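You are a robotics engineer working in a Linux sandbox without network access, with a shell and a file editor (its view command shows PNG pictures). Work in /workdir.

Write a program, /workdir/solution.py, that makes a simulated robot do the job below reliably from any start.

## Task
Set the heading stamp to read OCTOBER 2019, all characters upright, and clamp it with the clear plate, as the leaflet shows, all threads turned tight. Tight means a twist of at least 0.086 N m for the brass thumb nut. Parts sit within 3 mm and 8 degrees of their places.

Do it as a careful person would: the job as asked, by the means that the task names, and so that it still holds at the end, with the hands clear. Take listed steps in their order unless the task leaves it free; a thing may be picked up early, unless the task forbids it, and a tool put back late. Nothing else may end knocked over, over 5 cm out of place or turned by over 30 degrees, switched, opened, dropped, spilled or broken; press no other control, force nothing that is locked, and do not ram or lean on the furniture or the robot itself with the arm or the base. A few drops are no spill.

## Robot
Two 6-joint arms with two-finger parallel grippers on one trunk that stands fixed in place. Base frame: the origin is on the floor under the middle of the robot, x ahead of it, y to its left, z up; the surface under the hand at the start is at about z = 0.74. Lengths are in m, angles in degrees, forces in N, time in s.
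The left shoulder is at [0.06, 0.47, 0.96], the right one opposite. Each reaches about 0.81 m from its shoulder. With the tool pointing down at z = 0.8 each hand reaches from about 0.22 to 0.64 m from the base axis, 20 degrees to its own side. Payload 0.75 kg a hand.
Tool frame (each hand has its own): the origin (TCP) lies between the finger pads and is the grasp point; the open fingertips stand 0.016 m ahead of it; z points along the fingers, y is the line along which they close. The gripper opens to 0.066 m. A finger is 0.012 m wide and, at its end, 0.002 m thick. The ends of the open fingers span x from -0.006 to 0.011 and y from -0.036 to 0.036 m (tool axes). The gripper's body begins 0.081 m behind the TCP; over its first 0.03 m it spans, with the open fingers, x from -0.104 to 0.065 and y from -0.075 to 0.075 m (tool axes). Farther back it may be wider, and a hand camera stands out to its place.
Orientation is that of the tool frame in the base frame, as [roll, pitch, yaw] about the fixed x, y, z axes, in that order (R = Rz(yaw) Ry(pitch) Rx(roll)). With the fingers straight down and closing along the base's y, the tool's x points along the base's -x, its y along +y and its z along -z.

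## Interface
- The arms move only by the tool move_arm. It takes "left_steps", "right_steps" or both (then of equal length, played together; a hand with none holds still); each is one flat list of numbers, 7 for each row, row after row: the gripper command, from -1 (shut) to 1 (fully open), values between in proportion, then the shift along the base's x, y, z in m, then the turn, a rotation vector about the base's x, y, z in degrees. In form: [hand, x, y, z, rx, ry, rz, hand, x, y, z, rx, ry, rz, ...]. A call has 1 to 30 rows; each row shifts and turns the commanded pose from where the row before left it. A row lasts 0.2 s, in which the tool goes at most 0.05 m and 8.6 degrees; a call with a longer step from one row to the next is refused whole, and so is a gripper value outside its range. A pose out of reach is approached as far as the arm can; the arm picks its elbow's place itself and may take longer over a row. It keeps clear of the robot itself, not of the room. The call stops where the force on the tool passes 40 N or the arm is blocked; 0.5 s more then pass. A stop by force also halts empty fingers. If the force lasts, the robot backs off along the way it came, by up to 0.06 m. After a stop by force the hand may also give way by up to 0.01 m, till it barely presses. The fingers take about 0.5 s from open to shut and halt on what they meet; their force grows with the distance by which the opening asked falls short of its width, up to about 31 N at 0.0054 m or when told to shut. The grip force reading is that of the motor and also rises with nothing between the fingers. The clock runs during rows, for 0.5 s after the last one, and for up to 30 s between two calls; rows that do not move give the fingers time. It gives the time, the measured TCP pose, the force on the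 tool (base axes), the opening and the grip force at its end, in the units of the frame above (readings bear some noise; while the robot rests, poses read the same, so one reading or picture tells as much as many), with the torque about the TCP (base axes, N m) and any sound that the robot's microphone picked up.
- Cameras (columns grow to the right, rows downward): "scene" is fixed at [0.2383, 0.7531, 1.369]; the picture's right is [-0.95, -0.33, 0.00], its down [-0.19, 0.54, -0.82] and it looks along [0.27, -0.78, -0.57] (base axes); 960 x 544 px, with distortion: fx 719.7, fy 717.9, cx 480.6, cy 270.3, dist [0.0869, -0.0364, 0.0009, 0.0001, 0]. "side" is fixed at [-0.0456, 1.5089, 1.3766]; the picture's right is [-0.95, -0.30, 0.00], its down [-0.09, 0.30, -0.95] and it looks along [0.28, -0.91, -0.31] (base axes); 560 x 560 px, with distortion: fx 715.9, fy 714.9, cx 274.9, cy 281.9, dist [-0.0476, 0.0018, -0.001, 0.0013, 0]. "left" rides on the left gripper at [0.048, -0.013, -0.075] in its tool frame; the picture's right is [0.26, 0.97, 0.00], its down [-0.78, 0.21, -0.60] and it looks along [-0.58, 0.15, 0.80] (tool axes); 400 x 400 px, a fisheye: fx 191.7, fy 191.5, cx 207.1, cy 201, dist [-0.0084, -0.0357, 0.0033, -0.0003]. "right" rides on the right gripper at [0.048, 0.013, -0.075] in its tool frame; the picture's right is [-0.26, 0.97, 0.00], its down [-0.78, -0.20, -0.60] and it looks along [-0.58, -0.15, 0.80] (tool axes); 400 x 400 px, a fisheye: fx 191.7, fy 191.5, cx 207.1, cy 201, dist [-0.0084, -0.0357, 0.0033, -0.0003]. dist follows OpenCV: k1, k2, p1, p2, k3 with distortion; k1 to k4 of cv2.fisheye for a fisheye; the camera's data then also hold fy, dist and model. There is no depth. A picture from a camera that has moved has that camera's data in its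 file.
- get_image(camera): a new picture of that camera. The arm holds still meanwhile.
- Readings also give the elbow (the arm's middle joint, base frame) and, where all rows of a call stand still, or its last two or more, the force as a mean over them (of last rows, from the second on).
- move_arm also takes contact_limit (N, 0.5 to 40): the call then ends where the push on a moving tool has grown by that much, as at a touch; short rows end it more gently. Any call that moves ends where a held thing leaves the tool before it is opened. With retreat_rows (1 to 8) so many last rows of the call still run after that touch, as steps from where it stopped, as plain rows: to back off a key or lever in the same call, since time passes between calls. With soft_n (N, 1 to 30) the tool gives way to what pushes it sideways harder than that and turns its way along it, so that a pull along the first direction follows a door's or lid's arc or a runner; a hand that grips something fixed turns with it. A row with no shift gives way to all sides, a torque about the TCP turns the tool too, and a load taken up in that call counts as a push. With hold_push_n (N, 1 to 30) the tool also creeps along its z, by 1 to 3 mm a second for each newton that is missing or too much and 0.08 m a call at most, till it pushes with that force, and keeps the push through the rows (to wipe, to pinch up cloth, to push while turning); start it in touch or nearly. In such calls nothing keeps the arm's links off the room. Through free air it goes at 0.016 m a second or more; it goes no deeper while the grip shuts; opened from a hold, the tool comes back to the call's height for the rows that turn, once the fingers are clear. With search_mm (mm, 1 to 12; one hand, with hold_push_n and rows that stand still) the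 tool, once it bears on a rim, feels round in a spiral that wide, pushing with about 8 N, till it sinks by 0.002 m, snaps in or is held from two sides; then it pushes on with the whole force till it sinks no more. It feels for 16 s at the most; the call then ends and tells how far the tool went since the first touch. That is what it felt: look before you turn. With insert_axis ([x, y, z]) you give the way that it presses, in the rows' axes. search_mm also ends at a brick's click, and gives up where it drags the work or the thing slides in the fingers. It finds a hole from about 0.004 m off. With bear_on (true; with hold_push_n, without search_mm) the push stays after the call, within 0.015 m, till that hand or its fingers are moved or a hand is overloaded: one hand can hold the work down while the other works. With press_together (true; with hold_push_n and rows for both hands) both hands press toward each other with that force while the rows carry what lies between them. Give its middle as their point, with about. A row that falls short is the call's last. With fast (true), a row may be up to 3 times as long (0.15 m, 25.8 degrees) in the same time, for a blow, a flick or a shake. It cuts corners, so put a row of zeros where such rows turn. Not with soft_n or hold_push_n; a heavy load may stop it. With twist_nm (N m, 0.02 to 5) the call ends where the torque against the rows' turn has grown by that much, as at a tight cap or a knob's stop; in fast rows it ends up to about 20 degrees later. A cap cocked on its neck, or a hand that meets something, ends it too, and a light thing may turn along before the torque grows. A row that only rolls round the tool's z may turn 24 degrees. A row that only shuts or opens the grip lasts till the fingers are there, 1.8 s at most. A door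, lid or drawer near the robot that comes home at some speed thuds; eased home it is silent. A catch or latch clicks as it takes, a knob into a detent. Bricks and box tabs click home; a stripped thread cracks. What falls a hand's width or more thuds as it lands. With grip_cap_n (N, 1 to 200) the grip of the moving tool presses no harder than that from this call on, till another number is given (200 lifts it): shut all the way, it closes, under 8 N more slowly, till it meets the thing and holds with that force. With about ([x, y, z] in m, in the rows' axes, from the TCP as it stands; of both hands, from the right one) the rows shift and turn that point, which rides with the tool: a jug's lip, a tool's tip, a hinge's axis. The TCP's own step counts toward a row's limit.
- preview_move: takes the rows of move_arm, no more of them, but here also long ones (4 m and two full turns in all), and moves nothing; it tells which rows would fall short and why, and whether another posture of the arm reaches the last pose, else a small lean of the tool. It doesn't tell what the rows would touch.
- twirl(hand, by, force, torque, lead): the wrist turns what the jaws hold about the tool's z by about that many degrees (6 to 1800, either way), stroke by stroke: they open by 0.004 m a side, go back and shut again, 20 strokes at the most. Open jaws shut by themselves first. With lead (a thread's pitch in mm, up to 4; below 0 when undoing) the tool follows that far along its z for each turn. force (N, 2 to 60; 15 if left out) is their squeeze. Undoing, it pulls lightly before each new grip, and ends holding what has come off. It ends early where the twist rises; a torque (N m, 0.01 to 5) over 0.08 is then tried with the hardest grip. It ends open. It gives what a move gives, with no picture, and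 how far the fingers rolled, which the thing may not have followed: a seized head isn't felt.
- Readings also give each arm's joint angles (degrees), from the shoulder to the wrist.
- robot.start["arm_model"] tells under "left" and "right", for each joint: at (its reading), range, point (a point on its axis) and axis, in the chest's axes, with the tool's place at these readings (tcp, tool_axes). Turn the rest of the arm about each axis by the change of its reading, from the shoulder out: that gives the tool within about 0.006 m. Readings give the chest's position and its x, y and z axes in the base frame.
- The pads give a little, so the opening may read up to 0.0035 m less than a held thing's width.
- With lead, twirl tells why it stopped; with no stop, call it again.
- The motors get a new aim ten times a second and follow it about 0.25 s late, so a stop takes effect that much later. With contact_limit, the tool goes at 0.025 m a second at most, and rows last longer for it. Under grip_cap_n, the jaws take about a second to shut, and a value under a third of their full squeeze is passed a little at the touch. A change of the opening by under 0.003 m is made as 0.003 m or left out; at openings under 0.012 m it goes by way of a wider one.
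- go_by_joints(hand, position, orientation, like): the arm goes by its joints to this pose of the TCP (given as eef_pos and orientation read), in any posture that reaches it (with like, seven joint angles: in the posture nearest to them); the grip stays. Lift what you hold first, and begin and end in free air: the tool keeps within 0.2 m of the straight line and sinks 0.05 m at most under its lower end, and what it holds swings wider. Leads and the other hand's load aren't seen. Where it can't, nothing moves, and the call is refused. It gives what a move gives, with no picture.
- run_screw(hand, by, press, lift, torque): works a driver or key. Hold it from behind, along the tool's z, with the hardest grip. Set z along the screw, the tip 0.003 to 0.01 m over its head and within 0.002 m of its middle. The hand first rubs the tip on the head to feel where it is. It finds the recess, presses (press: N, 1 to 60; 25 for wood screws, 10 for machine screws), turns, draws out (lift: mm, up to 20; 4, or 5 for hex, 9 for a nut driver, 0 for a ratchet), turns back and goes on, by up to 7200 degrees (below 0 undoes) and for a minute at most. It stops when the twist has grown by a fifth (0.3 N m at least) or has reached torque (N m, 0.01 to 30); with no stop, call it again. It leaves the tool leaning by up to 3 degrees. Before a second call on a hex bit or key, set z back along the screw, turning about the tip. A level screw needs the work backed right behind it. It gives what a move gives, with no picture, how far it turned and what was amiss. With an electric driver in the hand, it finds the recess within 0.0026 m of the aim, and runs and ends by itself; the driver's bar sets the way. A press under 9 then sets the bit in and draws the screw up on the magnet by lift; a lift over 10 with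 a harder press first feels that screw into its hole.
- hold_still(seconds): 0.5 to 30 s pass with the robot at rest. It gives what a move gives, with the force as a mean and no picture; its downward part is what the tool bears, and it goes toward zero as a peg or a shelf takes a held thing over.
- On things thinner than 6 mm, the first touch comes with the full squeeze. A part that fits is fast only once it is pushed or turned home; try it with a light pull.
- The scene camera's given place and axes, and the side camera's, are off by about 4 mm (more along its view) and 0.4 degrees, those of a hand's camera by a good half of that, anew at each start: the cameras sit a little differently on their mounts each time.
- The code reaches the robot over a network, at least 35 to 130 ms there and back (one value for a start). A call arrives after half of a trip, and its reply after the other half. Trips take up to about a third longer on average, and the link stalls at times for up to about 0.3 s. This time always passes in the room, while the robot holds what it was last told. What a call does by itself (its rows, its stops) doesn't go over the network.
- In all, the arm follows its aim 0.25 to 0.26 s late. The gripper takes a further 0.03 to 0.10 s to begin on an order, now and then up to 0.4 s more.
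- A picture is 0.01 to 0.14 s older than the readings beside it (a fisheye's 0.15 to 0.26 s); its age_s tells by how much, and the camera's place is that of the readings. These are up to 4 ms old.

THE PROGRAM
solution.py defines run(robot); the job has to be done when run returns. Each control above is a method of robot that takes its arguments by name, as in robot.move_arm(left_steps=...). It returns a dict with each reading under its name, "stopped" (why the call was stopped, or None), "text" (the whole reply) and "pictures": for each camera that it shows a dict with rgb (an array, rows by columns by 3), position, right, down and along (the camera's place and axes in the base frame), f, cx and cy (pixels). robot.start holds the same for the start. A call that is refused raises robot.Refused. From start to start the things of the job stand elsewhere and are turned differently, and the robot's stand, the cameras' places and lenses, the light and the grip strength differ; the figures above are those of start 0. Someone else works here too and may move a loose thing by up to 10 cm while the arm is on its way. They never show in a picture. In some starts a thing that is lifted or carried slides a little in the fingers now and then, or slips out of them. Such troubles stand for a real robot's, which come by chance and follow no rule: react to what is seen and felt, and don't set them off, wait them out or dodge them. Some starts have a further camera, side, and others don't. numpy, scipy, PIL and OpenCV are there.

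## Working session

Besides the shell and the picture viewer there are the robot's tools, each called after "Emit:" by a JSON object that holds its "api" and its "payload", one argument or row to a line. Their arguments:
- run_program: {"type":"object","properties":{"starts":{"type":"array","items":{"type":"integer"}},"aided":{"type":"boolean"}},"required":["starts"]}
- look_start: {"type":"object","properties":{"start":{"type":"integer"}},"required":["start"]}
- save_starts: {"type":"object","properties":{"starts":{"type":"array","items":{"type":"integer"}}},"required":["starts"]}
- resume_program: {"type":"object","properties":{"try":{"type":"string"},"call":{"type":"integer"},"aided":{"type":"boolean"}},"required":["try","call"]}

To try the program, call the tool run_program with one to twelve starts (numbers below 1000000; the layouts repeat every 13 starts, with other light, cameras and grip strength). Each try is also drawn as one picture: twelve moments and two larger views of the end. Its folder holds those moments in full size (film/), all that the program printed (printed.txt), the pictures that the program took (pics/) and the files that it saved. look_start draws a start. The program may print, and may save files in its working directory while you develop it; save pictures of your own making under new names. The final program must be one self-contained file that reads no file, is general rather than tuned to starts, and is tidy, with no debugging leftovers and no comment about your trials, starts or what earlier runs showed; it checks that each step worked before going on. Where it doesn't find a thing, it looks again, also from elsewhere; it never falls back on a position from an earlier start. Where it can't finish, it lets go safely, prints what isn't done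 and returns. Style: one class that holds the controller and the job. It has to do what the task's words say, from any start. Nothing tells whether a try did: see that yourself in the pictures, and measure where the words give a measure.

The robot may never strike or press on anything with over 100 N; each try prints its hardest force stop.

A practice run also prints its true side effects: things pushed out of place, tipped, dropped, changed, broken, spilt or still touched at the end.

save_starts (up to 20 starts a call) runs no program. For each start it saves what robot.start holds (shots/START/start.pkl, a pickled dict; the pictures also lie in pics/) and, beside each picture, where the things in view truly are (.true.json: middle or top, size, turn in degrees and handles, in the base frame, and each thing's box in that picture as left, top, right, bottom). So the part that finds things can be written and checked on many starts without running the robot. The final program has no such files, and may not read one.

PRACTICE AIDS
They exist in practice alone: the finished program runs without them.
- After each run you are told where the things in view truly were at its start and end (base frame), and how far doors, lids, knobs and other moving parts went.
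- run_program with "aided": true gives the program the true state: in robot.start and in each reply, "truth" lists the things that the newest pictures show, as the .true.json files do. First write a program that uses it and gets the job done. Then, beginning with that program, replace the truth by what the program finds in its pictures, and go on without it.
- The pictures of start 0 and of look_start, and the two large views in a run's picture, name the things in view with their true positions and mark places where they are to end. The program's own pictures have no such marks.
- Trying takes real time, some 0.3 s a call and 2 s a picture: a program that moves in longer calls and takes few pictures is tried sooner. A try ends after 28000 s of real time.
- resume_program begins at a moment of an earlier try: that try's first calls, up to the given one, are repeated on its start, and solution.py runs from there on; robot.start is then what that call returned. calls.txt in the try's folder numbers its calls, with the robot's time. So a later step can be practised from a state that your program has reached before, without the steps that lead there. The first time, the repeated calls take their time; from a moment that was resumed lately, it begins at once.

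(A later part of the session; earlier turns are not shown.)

```bash
cd /workdir && ls && wc -l src/* && cat src/a_base.py src/b_sight.py
```

```text
ba1.py
ba2.py
ba3.py
ba4.py
ba5.py
ba_data.pkl
body.py
build.sh
cal.pkl
calls.py
cam.py
cams.pkl
e1.py
e2.py
e3.py
e4.py
e5.py
e6.py
ed.py
ev1.py
fit1.py
fit2.py
fit3.py
fr1.py
fr2.pkl
fr2.py
g1.py
g2.py
glyph_mean.pkl
kin.py
labels.pkl
lg.sh
load.py
loose.pkl
means.pkl
mounts.pkl
obs1.pkl
obs1.py
off.py
pics
plot.py
resume.sh
runs
shots
show.py
solution.py
src
st.py
start0
t.py
t1.py
t10.py
t11.py
t12.py
t13.py
t14.py
t15.py
t16.py
t17.py
t2.py
t3.py
t4.py
t5.py
t6.py
t7.py
t8.py
t9.py
view
  182 src/a_base.py
  228 src/b_sight.py
  274 src/c_find.py
   72 src/d_calibrate.py
   43 src/dev_collect.py
   63 src/e_hand.py
  186 src/m_motion.py
  229 src/n_world.py
  239 src/o_skills.py
   37 src/p_job.py
   28 src/x_glide.py
   13 src/x_lift.py
   28 src/x_map.py
   46 src/z_dev.py
 1668 total
"""Sets the heading stamp to OCTOBER 2019 and clamps it with the clear plate."""
import functools
import itertools
from types import SimpleNamespace

import cv2
import numpy as np
from scipy import ndimage, optimize
from scipy.spatial.transform import Rotation

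deg = np.radians
UP = np.array([0.0, 0.0, 1.0])
HANDS = ("left", "right")

# The arms (m, rad).
UPPER_ARM = np.array([0.05955, 0.0, 0.3])
FOREARM, WRIST_TO_TCP = 0.3, 0.1997
FLANGE = np.array([[0.0, 0, 1], [0, 1, 0], [-1, 0, 0]])
JOINT_LOW = deg([-100, -100, -85, -100, 12, -170])
JOINT_HIGH = deg([100, 68, 85, 100, 120, 170])
WRIST_REACH = 0.592  # farther out, the elbow's friction reads as a large force
SLIDING_LEAD = deg([0.03, 0.68, 0.42, 0.12, 0.15, 0.10])  # how far a joint trails its aim
STICKING_LEAD = deg([0.45, 1.25, 0.95, 0.60, 0.70, 0.55])
FULL_OPENING = 0.066
TIP_X, TIP_Z = 0.0037, 0.016  # the middle of a finger's end in the tool's axes
TABLE = 0.74


# ---------------------------------------------------------------- geometry

def spin(vector):
    return Rotation.from_rotvec(vector).as_matrix()


def spin_of(matrix):
    return Rotation.from_matrix(matrix).as_rotvec()


def about(axis, angle):
    """Rotation about the x (0), y (1) or z (2) axis."""
    i, j = (axis + 1) % 3, (axis + 2) % 3
    matrix = np.eye(3)
    matrix[i, i] = matrix[j, j] = np.cos(angle)
    matrix[j, i] = np.sin(angle)
    matrix[i, j] = -matrix[j, i]
    return matrix


def pose(position, rotation=None):
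    matrix = np.eye(4)
    matrix[:3, 3] = position
    if rotation is not None:
        matrix[:3, :3] = rotation
    return matrix


def nudge(six):
    """The pose of a shift and a rotation vector."""
    return pose(six[:3], spin(six[3:]))


def standing(xy, yaw=0.0, z=TABLE):
    return pose([xy[0], xy[1], z], about(2, yaw))


def inverse(matrix):
    return pose(-matrix[:3, :3].T @ matrix[:3, 3], matrix[:3, :3].T)


def apply(matrix, points):
    return np.asarray(points, float) @ matrix[:3, :3].T + matrix[:3, 3]


def shifted(matrix, shift):
    return pose(matrix[:3, 3] + shift, matrix[:3, :3])


def yaw_of(matrix):
    return np.arctan2(matrix[1, 0] - matrix[0, 1], matrix[0, 0] + matrix[1, 1])


def wrap(angle, period=2 * np.pi):
    return (angle + period / 2) % period - period / 2


def bearing(vector):
    return np.arctan2(vector[1], vector[0])


def norm(vector):
    return np.linalg.norm(vector, axis=-1)


def unit(vector):
    return vector / (norm(vector)[..., None] + 1e-12)


def pointing(heading, lean=0.0):
    """Fingers down, leaning toward the heading; the hand camera is on the side away from it."""
    return about(2, heading) @ about(1, -lean) @ np.diag([-1.0, 1, -1])


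def forward(shoulder, q):
    """The tool's pose at these joint angles."""
    upper = about(2, q[0]) @ about(1, q[1])
    fore = upper @ about(1, q[2])
    hand = fore @ about(0, q[3]) @ about(1, q[4]) @ about(0, q[5])
    tcp = shoulder + upper @ UPPER_ARM + fore[:, 0] * FOREARM + hand[:, 0] * WRIST_TO_TCP
    return pose(tcp, hand @ FLANGE)


def backward(shoulder, tool):
    """The joint angles for a tool pose (elbow up), and the wrist's distance from the shoulder."""
    wrist = tool[:3, 3] - tool[:3, 2] * WRIST_TO_TCP - shoulder
    out, distance, upper = np.hypot(*wrist[:2]), norm(wrist), norm(UPPER_ARM)
    cosine = (upper ** 2 + distance ** 2 - FOREARM ** 2) / (2 * upper * distance)
    rise = np.arctan2(wrist[2], out) + np.arccos(np.clip(cosine, -1, 1))
    fall = np.arctan2(upper * np.sin(rise) - wrist[2], out - upper * np.cos(rise))
    q0, q1 = bearing(wrist), np.arctan2(UPPER_ARM[2], UPPER_ARM[0]) - rise
    m = (about(2, q0) @ about(1, fall)).T @ tool[:3, :3] @ FLANGE.T
    q = [q0, q1, fall - q1, np.arctan2(m[1, 0], -m[2, 0]), np.arccos(np.clip(m[0, 0], -1, 1)),
         np.arctan2(m[0, 1], m[0, 2])]
    return np.array(q), distance


# ---------------------------------------------------------------- cameras

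def make_view(picture):
    axes = np.array([picture["right"], picture["down"], picture["along"]], float).T
    return SimpleNamespace(
        rgb=np.asarray(picture["rgb"], np.float32)[..., :3],
        pose=pose(picture["position"], Rotation.from_matrix(axes).as_matrix()),
        focal=np.array([picture["f"], picture.get("fy", picture["f"])]),
        centre=np.array([picture["cx"], picture["cy"]]),
        dist=np.r_[picture.get("dist", []), np.zeros(5)][:5],
        fisheye=picture.get("model") == "fisheye",
        clear=np.ones(np.shape(picture["rgb"])[:2], np.uint8))


def project(view, points):
    """The pixels at which points, given in the camera's axes, show."""
    x, y, z = np.moveaxis(np.asarray(points), -1, 0)
    k = view.dist
    if view.fisheye:
        radius = np.hypot(x, y) + 1e-12
        angle = np.minimum(np.arctan2(radius, z), 1.5)
        a2 = angle * angle
        scale = angle * (1 + a2 * (k[0] + a2 * (k[1] + a2 * (k[2] + a2 * k[3])))) / radius
        x, y = x * scale, y * scale
    else:
        x, y = x / np.maximum(z, 1e-3), y / np.maximum(z, 1e-3)
        r2 = np.minimum(x * x + y * y, 1.6)
        scale = 1 + r2 * (k[0] + r2 * (k[1] + r2 * k[4]))
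        x, y = (x * scale + 2 * k[2] * x * y + k[3] * (r2 + 2 * x * x),
                y * scale + 2 * k[3] * x * y + k[2] * (r2 + 2 * y * y))
    return np.stack([x, y], -1) * view.focal + view.centre


def rays(view, pixels):
    """Unit directions through pixels, in the camera's axes."""
    flat = ((np.asarray(pixels, float) - view.centre) / view.focal).reshape(-1, 1, 2)
    if view.fisheye:
        flat = cv2.fisheye.undistortPoints(flat, np.eye(3), view.dist[:4])
    else:
        flat = cv2.undistortPoints(flat, np.eye(3), view.dist)
    directions = unit(np.c_[flat.reshape(-1, 2), np.ones(len(flat))])
    return directions.reshape(np.shape(pixels)[:-1] + (3,))


def on_level(camera, directions, z):
    """Where rays from a camera meet the level z."""
    directions = directions @ camera[:3, :3].T
    return camera[:3, 3] + directions * ((z - camera[2, 3]) / np.minimum(directions[..., 2], -1e-3))[..., None]


def sample(image, pixels, mode=cv2.INTER_LINEAR):
    """Image values at a list or a grid of pixels."""
    grid = np.asarray(pixels, np.float32)
    if grid.ndim == 2:
        return cv2.remap(image, grid[None], None, mode)[0]
    return cv2.remap(image, grid, None, mode)



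# ---------------------------------------------------------------- colours

def flat_grid(half_x, half_y, step):
    """Points of a plane, laid out as a picture with x to the right and y up."""
    xs, ys = (np.arange(-round(half / step), round(half / step) + 1) * step for half in (half_x, half_y))
    x, y = np.meshgrid(xs, -ys)
    return np.stack([x, y, 0 * x], -1)


def tints(rgb):
    """Redness and blueness against green, which light and shade leave much alone."""
    logs = np.log(np.maximum(rgb, 0) + 6)
    return np.stack([logs[..., 0] - logs[..., 1], logs[..., 2] - logs[..., 1]], -1)


def is_teal(rgb):
    return (rgb[..., 1] - rgb[..., 0]) / (rgb[..., 1] + rgb[..., 0] + 12) > 0.08


def blur(image, sigma):
    return cv2.GaussianBlur(np.asarray(image, np.float32), (0, 0), sigma)


def peaks(score, least, apart):
    """Rows and columns of local maxima, the best first."""
    top = (score == ndimage.maximum_filter(score, apart)) & (score > least)
    return sorted(zip(*np.nonzero(top)), key=lambda cell: -score[cell])


# ---------------------------------------------------------------- labels

def oval(x, y, wide, high, start=0, end=360):
    return [(x + wide * np.cos(a), y + high * np.sin(a)) for a in deg(np.linspace(start, end, 17))]


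GLYPHS = {  # middle lines of the strokes, in mm
    "O": [oval(0, 0.3, 3.4, 4.1)],
    "C": [oval(0.2, 0.3, 3.2, 4.1, 35, 325)],
    "T": [[(-3.2, 4.3), (3.2, 4.3)], [(0, 4.2), (0, -3.8)]],
    "B": [oval(0.4, 2.4, 2, 1.9, 90, -90) + [(-2.4, 0.5)],
          oval(0.9, -1.7, 1.9, 2, 90, -90) + [(-2.5, -3.7), (-2.5, 4.3), (0.5, 4.3)]],
    "E": [[(2.8, 4.3), (-2.3, 4.3), (-2.3, -3.6), (3, -3.6)], [(-2.2, 0.4), (2.4, 0.4)]],
    "R": [[(-2.4, -3.8), (-2.4, 4.3)] + oval(0.7, 2.1, 2.1, 2.2, 90, -90) + [(-2.4, 0)], [(0.7, 0), (2.7, -3.9)]],
    "N": [[(-2.6, -3.8), (-2.3, 4.6), (2.5, -4), (2.7, 4.5)]],
    "V": [[(-3, 4.4), (0, -4.1), (3, 4.4)]],
    "M": [[(-3, -3.8), (-2.5, 4.8), (0, -3.5), (2.5, 4.8), (3, -3.8)]],
    "2": [oval(0, 2.3, 2.2, 2, 170, -45) + [(-1.7, -2.3), (-2.4, -3.7), (2.4, -3.7)]],
    "0": [oval(0, 0.4, 2, 4.2)],
    "1": [[(-1.3, 3.2), (0.3, 4.5), (0.2, -3.7)], [(-1.5, -3.7), (1.9, -3.7)]],
    "9": [oval(0, 2, 2.2, 2.4), oval(-0.2, 0.1, 2.5, 3.8, 30, -135), [(-3.5, -6.2), (3.5, -6.2)]],
    "8": [oval(0, 2.5, 2.1, 2), oval(0, -1.6, 2.3, 2.2)],
    "3": [oval(-0.2, 2.5, 2.1, 1.9, 165, -95), oval(-0.1, -1.6, 2.3, 2.1, 90, -165)],
}
LABEL_GRID = flat_grid(0.009, 0.009, 0.0005)
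LABEL_RIM = np.abs(LABEL_GRID).max(-1)


@functools.lru_cache(None)
def label_picture(glyph, softness):
    """Paper and ink of a label on LABEL_GRID, blurred by so many tenths of a mm."""
    fine = flat_grid(0.012, 0.012, 0.0001)
    ink = np.zeros(fine.shape[:2], np.uint8)
    for stroke in GLYPHS[glyph]:
        underline = stroke[0][1] < -5
        cv2.polylines(ink, [np.int32(np.array(stroke) * [80, -80] + 960)], False, 1, 6 if underline else 12, shift=3)
    paper = np.abs(fine).max(-1) < 0.00745
    return tuple(blur(layer, softness)[30:211:5, 30:211:5] for layer in (paper, ink))


def likeness(a, b):
    return float(unit(a - a.mean()) @ unit(b - b.mean()))


def softness_at(view, point):
    return int(np.clip(0.9e4 * norm(point) / view.focal[0], 4, 16))


def fit_label(view, glyph, label):
    """Refines a label's pose in the camera's axes; a change of size counts as one of distance."""
    paper, ink = label_picture(glyph, softness_at(view, label[:3, 3]))
    basis = np.stack([np.ones(paper.size), paper.ravel(), ink.ravel()], 1)
    inner, label = LABEL_RIM.ravel() < 0.0066, label.copy()
    x, y = LABEL_GRID[..., 0].ravel(), LABEL_GRID[..., 1].ravel()
    for _ in range(8):
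        rgb = sample(view.rgb, project(view, apply(label, LABEL_GRID)), cv2.INTER_CUBIC).reshape(-1, 3)
        seen = np.where(inner, 1.0, 0.6)
        gains = np.linalg.lstsq(basis * seen[:, None], rgb[:, 2] * seen, rcond=None)[0]
        model = basis @ gains
        down, right = (slope.ravel() / 0.0005 for slope in np.gradient(model.reshape(paper.shape)))
        slopes = np.stack([right, -down, -down * x - right * y, right * x - down * y], 1)
        step = np.linalg.lstsq(np.c_[slopes, basis] * seen[:, None], (model - rgb[:, 2]) * seen, rcond=None)[0]
        step = np.clip(step[:4], -np.array([0.001, 0.001, 0.1, 0.05]), [0.001, 0.001, 0.1, 0.05])
        label = label @ pose([step[0], step[1], 0], about(2, step[2]))
        label[:3, 3] /= 1 + step[3]
        if norm(step[:2]) < 2e-5 and norm(step[2:]) < 0.003:
            break
    return SimpleNamespace(glyph=glyph, pose=label, whole=likeness(rgb[:, 2], model),
                           score=likeness(rgb[inner].sum(1), -ink.ravel()[inner]))


def read_label(view, guess, glyphs=tuple(GLYPHS)):
    """Readings of the label near a pose in the camera's axes, the likeliest first."""
    softness = softness_at(view, guess[:3, 3])
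    paper, ink = label_picture("O", softness)
    plain = paper - blur(ink, 5)
    grid, found = flat_grid(0.014, 0.014, 0.0005), []
    for angle in deg(np.arange(0, 90, 7.5)):
        turned = guess @ pose([0, 0, 0], about(2, angle))
        blue = sample(view.rgb, project(view, apply(turned, grid)))[..., 2]
        _, best, _, (column, row) = cv2.minMaxLoc(cv2.matchTemplate(blue, plain, cv2.TM_CCOEFF_NORMED))
        found.append((best, turned @ pose(grid[row + 18, column + 18])))
    square = max(found, key=lambda item: item[0])[1]
    grid, found = flat_grid(0.008, 0.008, 0.0005), []
    for quarter in range(4):
        turned = square @ pose([0, 0, 0], about(2, quarter * np.pi / 2))
        grey = -sample(view.rgb, project(view, apply(turned, grid))).sum(-1)
        for glyph in glyphs:
            match = cv2.matchTemplate(grey, label_picture(glyph, softness)[1][6:-6, 6:-6], cv2.TM_CCOEFF_NORMED)
            _, best, _, (column, row) = cv2.minMaxLoc(match)
            found.append((best, glyph, turned @ pose(grid[row + 12, column + 12])))
    found.sort(key=lambda item: -item[0])
    readings = [fit_label(view, glyph, start) for best, glyph, start in found[:7] if best > max(0.5, found[0][0] - 0.2)]
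    return sorted(readings, key=lambda reading: -reading.score)


# ---------------------------------------------------------------- outlines

def rectangle(x, y, half_x, half_y, z, margin, step=0.003):
    """Points along the sides of a rectangle, each with its outward direction."""
    marks = []
    for axis, (along, across) in enumerate(((half_x, half_y), (half_y, half_x))):
        for t, side in itertools.product(np.linspace(margin - along, along - margin, int(2 * along / step)), (-1, 1)):
            point, out = np.roll([t, side * across], axis), np.roll([0, side], axis)
            marks.append([x + point[0], y + point[1], z, *out, 0, -out[1], out[0], 0])
    return np.array(marks, float)


def find_edges(view, place, marks, reach, strength):
    """Looks across each mark (point, outward, along) for the edge that strength(inside, outside) rates best."""
    points = apply(place, marks[:, :3])
    at = project(view, points)
    out, along = (project(view, points + 1e-4 * marks[:, k:k + 3] @ place[:3, :3].T) - at for k in (3, 6))
    along = unit(along)
    across = along[:, ::-1] * [1, -1]
    across *= np.where((across * out).sum(1) < 0, -1, 1)[:, None]
    offsets = np.arange(-reach - 2, reach + 2.01, 0.25)
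    line = at[:, None] + across[:, None] * offsets[:, None]
    profile = sum(sample(view.rgb, line + k * along[:, None], cv2.INTER_CUBIC) for k in (-1, 0, 1)) / 3
    rating = strength(profile[:, 2:-14], profile[:, 14:-2], profile[:, 10:-6] - profile[:, 6:-10])
    rows, best = np.arange(len(at)), np.clip(rating.argmax(1), 1, rating.shape[1] - 2)
    before, top, after = (rating[rows, best + k] for k in (-1, 0, 1))
    good = (top >= np.maximum(before, after)) & (np.minimum(before, after) > 0) & (top > 1)
    good &= sample(view.clear, line[:, ::8], cv2.INTER_NEAREST).all(1)
    offset = offsets[best + 8] + np.clip(0.125 * (before - after) / (before - 2 * top + after - 1e-6), -0.2, 0.2)
    return at + across * offset[:, None], across, good


def fit_outline(view, place, marks, strength, spread, reaches=(4, 2.5, 1.5)):
    """Refines a thing's pose in the camera's axes on its edges.

    spread tells how far each of its three shifts and three turns may be off at first.
    """
    six, spread = np.zeros(6), np.asarray(spread, float)
    for reach in reaches:
        edges, across, good = find_edges(view, place @ nudge(six), marks, reach, strength)

        def misses(change):
            return ((project(view, apply(place @ nudge(change), marks[:, :3])) - edges) * across).sum(1)

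        for scale in (reach / 2, reach / 4, reach / 5, reach / 5):
            miss = misses(six)
            slopes = np.stack([(misses(six + 1e-5 * axis) - miss) / 1e-5 for axis in np.eye(6)], 1)
            weights = good / (1 + (miss / scale) ** 2)
            firmness = slopes.T @ (slopes * weights[:, None]) + np.diag(spread ** -2)
            six = six - np.linalg.solve(firmness, slopes.T @ (weights * miss) + six / spread ** 2)
    hits = good & (np.abs(misses(six)) < 0.7)
    shown = sample(view.clear, edges, cv2.INTER_NEAREST) > 0
    return SimpleNamespace(pose=place @ nudge(six), hits=int(hits.sum()), score=hits.sum() / (shown.sum() + 3),
                           firmness=firmness, points=marks[hits, :3], edges=edges[hits], across=across[hits])


FRAME_HEIGHT, PITCH, ROW = 0.018, 0.02044, 0.0179
POCKETS = [((k - 3) * PITCH, ROW) for k in range(7)] + [((k - 1.5) * PITCH, -ROW) for k in range(4)]
FRAME_RIM = rectangle(0, 0, 0.098, 0.0329, FRAME_HEIGHT, 0.009, 0.004)
MOUTHS = [rectangle(x, y, 0.0088, 0.0088, FRAME_HEIGHT, 0.003, 0.004) * [1, 1, 1, -1, -1, 1, 1, 1, 1] for x, y in POCKETS]


def teal_edge(inside, outside, change):
    return norm(change) / 8 * is_teal(inside) * ((change[..., 1] < 0) | (change[..., 0] > change[..., 1] + 5))


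def finger_marks():
    """The outlines of the open fingers' ends as the hand camera sees them, in the tool's axes."""
    marks = []
    for side in (-1, 1):
        front, back = (np.array([TIP_X + x, side * FULL_OPENING / 2, TIP_Z]) for x in (0.0051, -0.0051))
        for start, along, out, steps in (
                (front, (0.21, 0.41 * side, -1), (1, side / 2, 0), np.arange(3, 35, 2)),
                (back, (-0.33, 0.08 * side, -1), (0, -side, 0), np.arange(4, 45, 3)),
                (front, (-1, 0, 0), (0, -side, 1), np.arange(2, 9))):
            marks += [np.r_[start + np.array(along) * step / 1000, out, along] for step in steps]
    return np.array(marks)


def dark_edge(inside, outside, change):
    return change.sum(-1) / 30 * (inside.max(-1) < 0.7 * outside.max(-1))


def hide(view, corners, margin=2):
    """Marks what a convex body, given by corners in the camera's axes, covers of the view."""
    shares = np.linspace(0, 1, 7)[:, None, None, None]
    points = corners[:, None] * shares + corners[None] * (1 - shares)
    hull = np.int32(np.round(cv2.convexHull(np.float32(project(view, points.reshape(-1, 3))))))
    cv2.fillConvexPoly(view.clear, hull, 0)
    cv2.polylines(view.clear, [hull], True, 0, 2 * margin - 1)


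def hide_hand(view, mount, width):
    """Marks the fingers, the gripper's body and the fisheye's dark corners."""
    rows, columns = np.indices(view.clear.shape)
    view.clear &= np.hypot(columns - view.centre[0], rows - view.centre[1]) < 1.0 * view.focal[0] + 5
    view.clear &= rows < view.centre[1] + 0.7 * view.focal[1]
    for side in (-1, 1):
        corners = np.array([[0.0094, 0, 0.016], [-0.001, 0, 0.016], [0.019, 0.018, -0.028], [-0.025, 0.004, -0.055],
                            [0.02, 0.04, -0.05], [-0.03, 0.04, -0.06]]) * [1, side, 1] + [0, side * width / 2, 0]
        hide(view, apply(inverse(mount), corners))
```

```bash
cd /workdir && cat src/c_find.py src/d_calibrate.py src/e_hand.py
```

```text
# ---------------------------------------------------------------- finding things

PEG_HALF, PEG_HEIGHT, RUBBER = 0.008, 0.033, 0.003
NUT_RADIUS, NUT_HEIGHT = 0.009, 0.014
KNOB_RADIUS, KNOB_HEIGHT, SHEET = 0.008, 0.026, 0.006
STUD_X, STUD_HEIGHT, LEDGE, RACK_HEIGHT, RACK_FLOOR = 0.085, 0.05, 0.002, 0.018, 0.008
BODIES = {  # boxes in each thing's own axes: at the middle of its top, for the frame of its foot
    "peg": [((-PEG_HALF, -PEG_HALF, -PEG_HEIGHT), (PEG_HALF, PEG_HALF, 0))],
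    "nut": [((-NUT_RADIUS, -NUT_RADIUS, -NUT_HEIGHT), (NUT_RADIUS, NUT_RADIUS, 0))],
    "plate": [((-KNOB_RADIUS, -KNOB_RADIUS, -KNOB_HEIGHT), (KNOB_RADIUS, KNOB_RADIUS, 0)),
              ((-0.095, -0.028, -KNOB_HEIGHT), (0.095, 0.028, SHEET - KNOB_HEIGHT))],
    "frame": [((-0.098, -0.033, 0), (0.098, 0.033, FRAME_HEIGHT))]
    + [((x - 0.003, -0.003, 0), (x + 0.003, 0.003, STUD_HEIGHT)) for x in (-STUD_X, STUD_X)],
}


class Thing(SimpleNamespace):
    __eq__, __hash__ = object.__eq__, object.__hash__


def make_thing(kind, place, boxes=None, **more):
    return Thing(kind=kind, pose=place, boxes=np.array(boxes or BODIES[kind], float),
                 **{"glyph": None, "sure": True, "sightings": [], "distance": 1.0, "shot": None, **more})


def corners_of(box):
    return np.array(list(itertools.product(*np.transpose(box))))


def distance_to(thing, points):
    """How far points are from a thing; below zero inside it."""
    local = apply(inverse(thing.pose), points)[..., None, :]
    gaps = np.maximum(thing.boxes[:, 0] - local, local - thing.boxes[:, 1])
    return (norm(np.maximum(gaps, 0)) + np.minimum(gaps.max(-1), 0)).min(-1)


def middle_of(thing):
    return apply(thing.pose, thing.boxes[0].mean(0))


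def is_lying(thing):
    return bool(thing.pose[2, 2] < 0.5)


def from_above(view, camera, z, step=0.001, distance=0.27):
    """The picture laid onto the level z: its points, colours, and where it shows them well."""
    points = flat_grid(0.22, 0.22, step) + [camera[0, 3], camera[1, 3], z]
    local = apply(inverse(camera), points)
    pixels = project(view, local)
    shown = (sample(view.clear, pixels, cv2.INTER_NEAREST) > 0) & (local[..., 2] > 0)
    shown &= norm(local) < min(distance, (camera[2, 3] - z) / 0.6)
    return points, sample(view.rgb, pixels), shown


def stands_out(values, shown, inner, outer):
    """By how much a spot of the inner size exceeds its surround, sizes in cells."""
    weights = shown.astype(np.float32)
    sums = [[cv2.boxFilter(np.float32(layer), -1, (size, size), normalize=False) for size in (inner, inner + 4, outer)]
            for layer in (values * weights, weights)]
    (spot, near, far), (spot_area, near_area, far_area) = sums
    return (spot / inner ** 2 - (far - near) / (far_area - near_area + 1)) * (spot_area > 0.95 * inner ** 2)


def find_labels(view, camera):
    """Readings of all labels on standing pegs, with poses in the camera's axes."""
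    points, rgb, shown = from_above(view, camera, TABLE + PEG_HEIGHT + 0.003)
    paper = cv2.morphologyEx(np.log(rgb[..., 2] + 6), cv2.MORPH_CLOSE, np.ones((5, 5)))
    found = []
    for cell in peaks(stands_out(paper, shown, 11, 27), 0.15, 15)[:30]:
        readings = read_label(view, inverse(camera) @ pose(points[cell]))
        if readings and readings[0].score > 0.75 and readings[0].whole > 0.75:
            place = readings[0].pose[:3, 3]
            if abs(apply(camera, place)[2] - points[cell][2]) < 0.02 and all(
                    norm(other[0].pose[:3, 3] - place) > 0.01 for other in found):
                found.append(readings)
    return found


def blob_rectangles(mask, points, least_area):
    """The pose and half sizes of the smallest rectangle round each large patch, its long side along x."""
    patches, count = ndimage.label(mask)
    cell, found = abs(points[0, 1, 0] - points[0, 0, 0]), []
    for patch in range(1, count + 1):
        inside = points[patches == patch]
        if len(inside) * cell ** 2 > least_area:
            middle, sizes, angle = cv2.minAreaRect(np.float32(inside[:, :2]))
            found.append((standing(middle, deg(angle + 90 * (sizes[0] < sizes[1]))), np.sort(sizes)[::-1] / 2))
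    return found


def tidied(mask, fill, trim):
    mask = cv2.morphologyEx(np.uint8(mask), cv2.MORPH_CLOSE, np.ones((fill, fill)))
    return cv2.morphologyEx(mask, cv2.MORPH_OPEN, cv2.getStructuringElement(cv2.MORPH_ELLIPSE, (trim, trim))) > 0


def find_furniture(sights):
    """The racks (dark wood) and the leaflet (paler than the table), from many views and their cameras."""
    points = flat_grid(0.35, 0.6, 0.003) + [0.55, -0.05, TABLE]
    votes = np.zeros((2, 2) + points.shape[:2])
    for (view, camera), (k, height) in itertools.product(sights, enumerate((RACK_HEIGHT, 0))):
        local = apply(inverse(camera), points + UP * height)
        pixels = project(view, local)
        rgb, shown = sample(view.rgb, pixels), sample(view.clear, pixels, cv2.INTER_NEAREST) * (norm(local) < 0.4)
        looks = np.dstack([tints(rgb), np.log(rgb[..., 1] + 6)])
        red, blue, light = np.moveaxis(looks - np.median(looks[(shown > 0) & (points[..., 0] < 0.66)], 0), -1, 0)
        weight = shown * ((camera[2, 3] - TABLE) / norm(local)) ** 4 * (1 if height else rgb[..., 1] < 250)
        like = (red - 0.15 * light > 0.25) & (light < -0.15) if height else (blue > 0.2) & ~is_teal(rgb)
        votes[k] += [weight * like, weight]
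    dark, pale = votes[:, 0] / (votes[:, 1] + 0.01)
    things = [make_thing("rack", place, [((*(-half - 0.001), 0), (*(half + 0.001), RACK_HEIGHT))])
              for place, half in blob_rectangles(tidied(dark > 0.3, 3, 13), points, 0.005)]
    patches, count = ndimage.label(tidied(pale > 0.5, 3, 13))
    sheet = patches == 1 + np.argmax([np.sum(patches == patch + 1) for patch in range(count)] or [0])
    rows = np.nonzero(sheet.any(1))[0]
    if len(rows) > 40:
        x, y = points[rows, sheet[rows].argmax(1), :2].T
        slope = np.median((x[20:] - x[:-20]) / (y[20:] - y[:-20]))
        edge = standing([np.percentile(x - slope * (y - y.mean()), 25), y.mean()], -np.arctan(slope))
        half = max(0.24, 0.45 - np.ptp(y) / 2)
        things.append(make_thing("leaflet", edge @ pose([0, 0, 0], about(1, deg(25))), [((0, -half, 0), (0.2, half, 0.31))]))
    return things


def fit_on_table(view, camera, place, marks, strength, spread, reaches):
    """Fits a thing that rests as place says but for a shift and a turn along the table; poses in the base frame."""
    along = np.abs(place[2, :3]) < 0.5
    spreads = np.r_[np.where(along, spread[0], 0.0003), np.where(along, 0.002, spread[1])]
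    fit = fit_outline(view, inverse(camera) @ place, marks, strength, spreads, reaches)
    found = camera @ fit.pose
    fit.pose = pose([*found[:2, 3], place[2, 3]], about(2, yaw_of(found @ inverse(place))) @ place[:3, :3])
    return fit


def fit_frame(view, camera, place, filled=(), reaches=(5, 3, 2, 1.5)):
    marks = np.vstack([FRAME_RIM] + [mouth for k, mouth in enumerate(MOUTHS) if k not in filled])
    return fit_on_table(view, camera, place, marks, teal_edge, (0.01, 0.1), reaches)


def frame_guesses(view, camera):
    points, rgb, shown = from_above(view, camera, TABLE + FRAME_HEIGHT, 0.002, 0.33)
    return [place @ pose([0, 0, 0], about(2, turn))
            for place, half in blob_rectangles(tidied(is_teal(rgb) & shown, 5, 1), points, 0.004)
            if 0.085 < half[0] < 0.112 and 0.027 < half[1] < 0.045 for turn in (0, np.pi)]


def cylinder(radius, height):
    ring = np.array([radius * about(2, angle)[:, 0] for angle in deg(np.arange(0, 360, 15))])
    return [np.vstack([ring, ring - UP * height]), ring]


SHAPES = {  # convex parts of even colour
    "nut": cylinder(0.0088, 0.0133),
    "plate": cylinder(0.0078, 0.0183),
    "peg": [corners_of(box) for box in (
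        ((-PEG_HALF, -PEG_HALF, RUBBER - PEG_HEIGHT), (PEG_HALF, PEG_HALF, 0)),
        ((-PEG_HALF, -PEG_HALF, RUBBER - PEG_HEIGHT), (-PEG_HALF, PEG_HALF, 0)),
        ((-0.007, -0.007, -PEG_HEIGHT), (0.007, 0.007, RUBBER - PEG_HEIGHT)),
        ((-0.0075, -0.0075, 0), (0.0075, 0.0075, 0)))],
}
PLATE_RIM = rectangle(0, 0, 0.095, 0.028, SHEET - KNOB_HEIGHT, 0.008)


def paint_shape(kind, place, eye, middle, half, step):
    """One layer for each part of a thing, as the eye sees it on a level grid round a middle."""
    parts = SHAPES[kind]
    canvas = np.zeros((4 * round(half / step) + 1,) * 2, np.uint8)
    for k in sorted(range(len(parts)), key=lambda k: -norm(apply(place, parts[k].mean(0)) - eye) * (k != 1)):
        flat = on_level(pose(eye), apply(place, parts[k]) - eye, middle[2]) - middle
        cells = np.round((flat[:, :2] * [1, -1] + half) / step * 32)
        cv2.fillConvexPoly(canvas, cv2.convexHull(np.int32(cells)), k + 1, shift=4)
    return [blur(canvas == k + 1, 0.007 * norm(middle - eye) / step)[::2, ::2] for k in range(len(parts))]


def match_shape(view, camera, kind, places, reach, step):
    """Shifts a thing along the table till its parts explain most of the picture's fine detail."""
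    middle, eye = apply(places[0], SHAPES[kind][0].mean(0)), camera[:3, 3]
    half, coarse = 0.028 if kind == "peg" else 0.02, 0.004 / step
    pixels = project(view, apply(inverse(camera), flat_grid(half + reach, half + reach, step) + middle))
    shown = np.float32(sample(view.clear, pixels, cv2.INTER_NEAREST))[..., None]
    rgb = sample(view.rgb, pixels)
    looks = np.dstack([tints(rgb), np.log(rgb[..., 1] + 6)]) * [1.5, 1, 0.6] * shown
    detail = np.float32((looks - blur(looks, coarse) / (blur(shown, coarse)[..., None] + 1e-6)) * shown)
    best = SimpleNamespace(gain=-1.0)
    for place in places:
        layers = np.array([layer - blur(layer, coarse) for layer in paint_shape(kind, place, eye, middle, half, step)])
        sums = np.array([[cv2.matchTemplate(channel, layer, cv2.TM_CCORR) for channel in cv2.split(detail)] for layer in layers])
        overlap = np.einsum("ixy,jxy->ij", layers, layers) + 1e-6 / step ** 2 * np.eye(len(layers))
        colours = np.einsum("ij,jcxy->icxy", np.linalg.inv(overlap), sums)
        gains = (colours * sums).sum((0, 1))
        fine = cv2.resize(gains, None, fx=3, fy=3, interpolation=cv2.INTER_CUBIC)
        _, gain, _, cell = cv2.minMaxLoc(fine)
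        if gain > best.gain:
            column, row = np.array(cell) // 3
            near = blur(np.abs(layers).sum(0) > 0.1, 1) > 0.1
            window = detail[row:row + len(near), column:column + len(near)]
            best = SimpleNamespace(
                gain=gain, score=gain / (np.sum(window[near] ** 2) + 1e-6), colours=colours[:, :, row, column] / [1.5, 1, 0.6],
                pose=shifted(place, [*((np.array(cell) - (len(fine) - 1) / 2) * step / 3 * [1, -1]), 0]),
                shown=shown[row:row + len(near), column:column + len(near)][near].mean())
    return best


def upright(kind, xy, yaw):
    return standing(xy, yaw, TABLE - BODIES[kind][0][0][2])


def lying(middle, heading):
    """The pose of a peg on its side whose label faces the heading."""
    return standing(middle, heading, TABLE + PEG_HALF) @ pose([0, 0, 0], about(1, np.pi / 2)) @ pose([0, 0, 0.015])


def fit_lying(view, camera, xy):
    fit = match_shape(view, camera, "peg", [lying(xy, heading) for heading in deg(np.arange(0, 360, 10))], 0.014, 0.001)
    headings = bearing(fit.pose[:3, 2]) + deg(np.arange(-8, 9, 2))
    return match_shape(view, camera, "peg", [lying(apply(fit.pose, [0, 0, -0.015]), heading) for heading in headings], 0.002, 0.0005)


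def fit_round(view, camera, kind, xy):
    place = upright(kind, xy, 0)
    return match_shape(view, camera, kind, [match_shape(view, camera, kind, [place], 0.008, 0.001).pose], 0.002, 0.0005)


def fit_plate(view, camera, knob):
    """Turns the plate about its knob till its bluish sheet fits; gives the step of tint at its rim and the pose."""
    def step_at(yaw, gap):
        place = inverse(camera) @ knob @ pose([0, 0, 0], about(2, yaw))
        pixels = [project(view, apply(place, PLATE_RIM[:, :3] + side * gap * PLATE_RIM[:, 3:6])) for side in (-1, 1)]
        inside, outside = (tints(sample(view.rgb, at)) for at in pixels)
        shown = np.all([sample(view.clear, at, cv2.INTER_NEAREST) for at in pixels], 0)
        return np.clip((inside - outside) @ [-0.7, 1], -0.15, 0.15)[shown].sum() / (shown.sum() + 20)

    yaw = max(deg(np.arange(0, 180, 2)), key=lambda yaw: step_at(yaw, 0.003))
    near = yaw + deg(np.arange(-3, 3.1, 0.25))
    steps = np.array([step_at(yaw, 0.0015) + step_at(yaw, 0.0025) for yaw in near]) / 2
    return steps.max(), knob @ pose([0, 0, 0], about(2, np.average(near, weights=np.exp((steps - steps.max()) / 0.004))))


def without(view, camera, things):
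    """The view with these things marked as not clear."""
    view = SimpleNamespace(**{**vars(view), "clear": view.clear.copy()})
    for thing in things:
        for box in thing.boxes:
            corners = apply(inverse(camera) @ thing.pose, corners_of(box + [[-0.0025], [0.0025]]))
            if thing.kind != "leaflet" and norm(corners).min() < 0.35:
                hide(view, corners, 1)
    return view


def find_loose(view, camera, known):
    """Nuts, the plate and pegs on their sides, away from the known things."""
    view = without(view, camera, known)
    points, rgb, shown = from_above(view, camera, TABLE + 0.012)
    for thing in known:
        if thing.kind == "leaflet":
            shown &= apply(inverse(thing.pose), points)[..., 0] < -0.004
    brass, wood = stands_out(tints(rgb) @ [-0.5, -1], shown, 13, 35), stands_out(tints(rgb) @ [1, 0.15], shown, 13, 41)
    found = []
    for cell in peaks(brass, 0.22, 21)[:3]:
        fit = fit_round(view, camera, "nut", points[cell])
        if fit.score > 0.55 and fit.shown > 0.8:
            found.append(make_thing("nut", fit.pose))
    for cell in peaks(wood, 0.045, 31)[:5]:
        if brass[cell] > 0.3 or any(distance_to(thing, points[cell]) < 0.01 for thing in found if thing.kind != "plate"):
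            continue
        knob, peg = fit_round(view, camera, "plate", points[cell]), fit_lying(view, camera, points[cell])
        if knob.gain > 0.55 * peg.gain:
            step, place = fit_plate(view, camera, knob.pose)
            if knob.score > 0.35 and knob.shown > 0.8 and step > 0.025:
                found.append(make_thing("plate", place))
        elif peg.score > 0.48 and peg.shown > 0.8:
            found.append(make_thing("peg", peg.pose, sure=peg.colours[2, 0] > 0.24))
    return found


# ---------------------------------------------------------------- calibration

MODEL_SPREAD = np.r_[deg([0.8, 0.5, 0.5, 2.5, 2, 3]), 0.004, 0.0015, 0.0012, [0.0007] * 3, [deg(0.4)] * 3]


def tool_at(arm, q, model=None):
    """Where the tool truly is. An arm's model holds joint offsets, a shift of its base and one of its camera."""
    model = arm.model if model is None else model
    return forward(arm.shoulder + model[6:9], q + model[:6])


def mount_of(arm, model=None):
    return inverse(arm.fingers.pose @ nudge((arm.model if model is None else model)[9:]))


def calibrate(arms, tracks, levels, level_spread):
    """Fits the arms' models so that all sightings of each label agree; gives the labels' poses.

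    A track lists (shot, pose in the camera's axes) for a label that has not moved; levels are their heights.
    """
    shots = list({id(shot): shot for track in tracks for shot, _ in track}.values())
    number = {id(shot): k for k, shot in enumerate(shots)}
    label_of, shot_of = np.array([(k, number[id(shot)]) for k, track in enumerate(tracks) for shot, _ in track]).T
    seen = np.array([label for track in tracks for _, label in track])
    distance, size = norm(seen[:, :3, 3]), len(MODEL_SPREAD)
    stiffness = [np.linalg.cholesky(arm.fingers.firmness).T for arm in arms]

    def cameras(arm, model):
        mount = mount_of(arm, model)
        return np.array([tool_at(arm, shot.q, model) @ mount if shot.arm is arm else 0 * mount for shot in shots])

    def misses(camera, models, labels):
        camera, labels = camera[shot_of], labels[label_of]
        local = np.einsum("nji,nj->ni", camera[:, :3, :3], labels[:, :3] - camera[:, :3, 3])
        turned = camera[:, :3, :3] @ seen[:, :3, :3]
        yaw = np.arctan2(turned[:, 1, 0] - turned[:, 0, 1], turned[:, 0, 0] + turned[:, 1, 1])
        return np.c_[(unit(local) - unit(seen[:, :3, 3])) / 0.0015, np.log(norm(local) / distance) / 0.04,
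                     wrap(yaw - labels[:, 3], np.pi / 2) / (0.2 * distance)].ravel()

    def priors(models, labels):
        return np.r_[(models / MODEL_SPREAD).ravel(), (labels[:, 2] - levels) / level_spread,
                     np.ravel([rigid @ model[9:] for rigid, model in zip(stiffness, models)])]

    def split(x):
        return x[:size * len(arms)].reshape(-1, size), x[size * len(arms):].reshape(-1, 4)

    firsts = [tool_at(shot.arm, shot.q) @ mount_of(shot.arm) @ label for (shot, label), *_ in tracks]
    x = np.r_[np.ravel([arm.model for arm in arms]),
              np.ravel([[*first[:2, 3], level, yaw_of(first)] for first, level in zip(firsts, levels)])]
    for tolerance in (20, 5, 2, 2):
        known = [cameras(arm, model) for arm, model in zip(arms, split(x)[0])]

        def errors(change):
            models, labels = split(x + change)
            camera = sum(cameras(arm, model) if moved.any() else same
                         for arm, model, moved, same in zip(arms, models, split(change)[0], known))
            return np.r_[misses(camera, models, labels), priors(models, labels)]

        error, step = errors(0 * x), 0 * x
        slopes = np.array([errors(1e-6 * axis) - error for axis in np.eye(len(x))]).T / 1e-6
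        weights = np.ones(len(error))
        for _ in range(6):
            left = norm((error + slopes @ step)[:5 * len(seen)].reshape(-1, 5))
            weights[:5 * len(seen)] = np.repeat(1 / (1 + (left / tolerance) ** 2), 5)
            step = -np.linalg.solve(slopes.T @ (slopes * weights[:, None]) + np.eye(len(x)), slopes.T @ (weights * error))
        x = x + step
    models, labels = split(x)
    for arm, model in zip(arms, models):
        arm.model = model
    return [standing(label, label[3], label[2]) for label in labels]


# ---------------------------------------------------------------- the hand and its grips

CAMERA_AT = np.array([0.048, 0.0, -0.075])
PAD = np.array([0.003, 0.0, 0.011])  # the point between the pads where things are held


def box_points(box, step):
    """Points on the faces of a box."""
    axes = [np.linspace(low, high, int((high - low) / step) + 2) for low, high in np.transpose(box)]
    points = np.stack(np.meshgrid(*axes), -1).reshape(-1, 3)
    return points[np.any((points == box[0]) | (points == box[1]), 1)]


HAND_BODY = np.vstack([box_points(np.array(box), 0.016) for box in (
    ((-0.035, -0.078, -0.115), (0.035, 0.078, -0.055)), ((0.03, -0.04, -0.11), (0.068, 0.04, -0.072)),
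    ((-0.128, -0.035, -0.14), (-0.03, 0.035, -0.088)), ((-0.045, -0.045, -0.24), (0.045, 0.045, -0.14)))])


def hand_points(opening):
    back, across, out, side = np.meshgrid(np.r_[0:0.03:0.004, 0.035:0.07:0.008], np.linspace(0, 1, 4), (0, 1), (-1, 1))
    x = TIP_X - 0.0051 - 0.33 * back + across * (0.0102 + 0.54 * back)
    fingers = np.stack([x, side * (opening / 2 + out * (0.002 + 0.41 * back)), TIP_Z - back], -1)
    return np.vstack([fingers.reshape(-1, 3), HAND_BODY])


def grip_at(point, heading, lean, pad=PAD):
    """The tool's pose in a thing's axes when the pads hold it at this point."""
    axes = pointing(heading, lean)
    return pose(point - axes @ pad, axes)


def final_grips(kind):
    """The grips in which a thing is mounted: a nut from straight above, the others also with the hand leaning."""
    if kind == "nut":
        return [grip_at(-0.006 * UP, heading, 0, PAD * [0.2, 1, 1]) for heading in deg(np.arange(0, 360, 30))]
    depth, first = (0.011, np.pi / 2) if kind == "plate" else (0.008, 0)
    return [grip_at(-depth * UP, first + turn, lean) for turn in (0, np.pi) for lean in deg(np.arange(0, 37, 4))]


def carrying_grips(thing):
    """Grips, upright or leaning, in which a thing can be brought to another place on the table."""
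    leans = deg(np.arange(-30, 56, 5))
    if is_lying(thing):
        return [grip_at([-0.0015, 0, -0.013], heading, deg(lean))
                for heading, lean in ((0, 55), (0, 50), (0, 45), (0, 90), (0, 105), (0, 120), (0, 75),
                                      (np.pi, -35), (np.pi, -40), (np.pi, -90), (np.pi, -75), (np.pi, -60), (np.pi, -45))]
    headings = deg(np.arange(0, 360, 90 if thing.kind == "peg" else 30))
    depth = {"peg": 0.011, "nut": 0.006, "plate": 0.009}[thing.kind]
    return [grip_at(-depth * UP, heading, lean) for heading in headings for lean in leans]


def lean_of(tool):
    return np.arccos(np.clip(-tool[2, 2], -1, 1))


def drawn_back(tool, distance):
    return tool @ pose([0, 0, -distance])


def raised(place, height):
    return shifted(place, height * UP)
```

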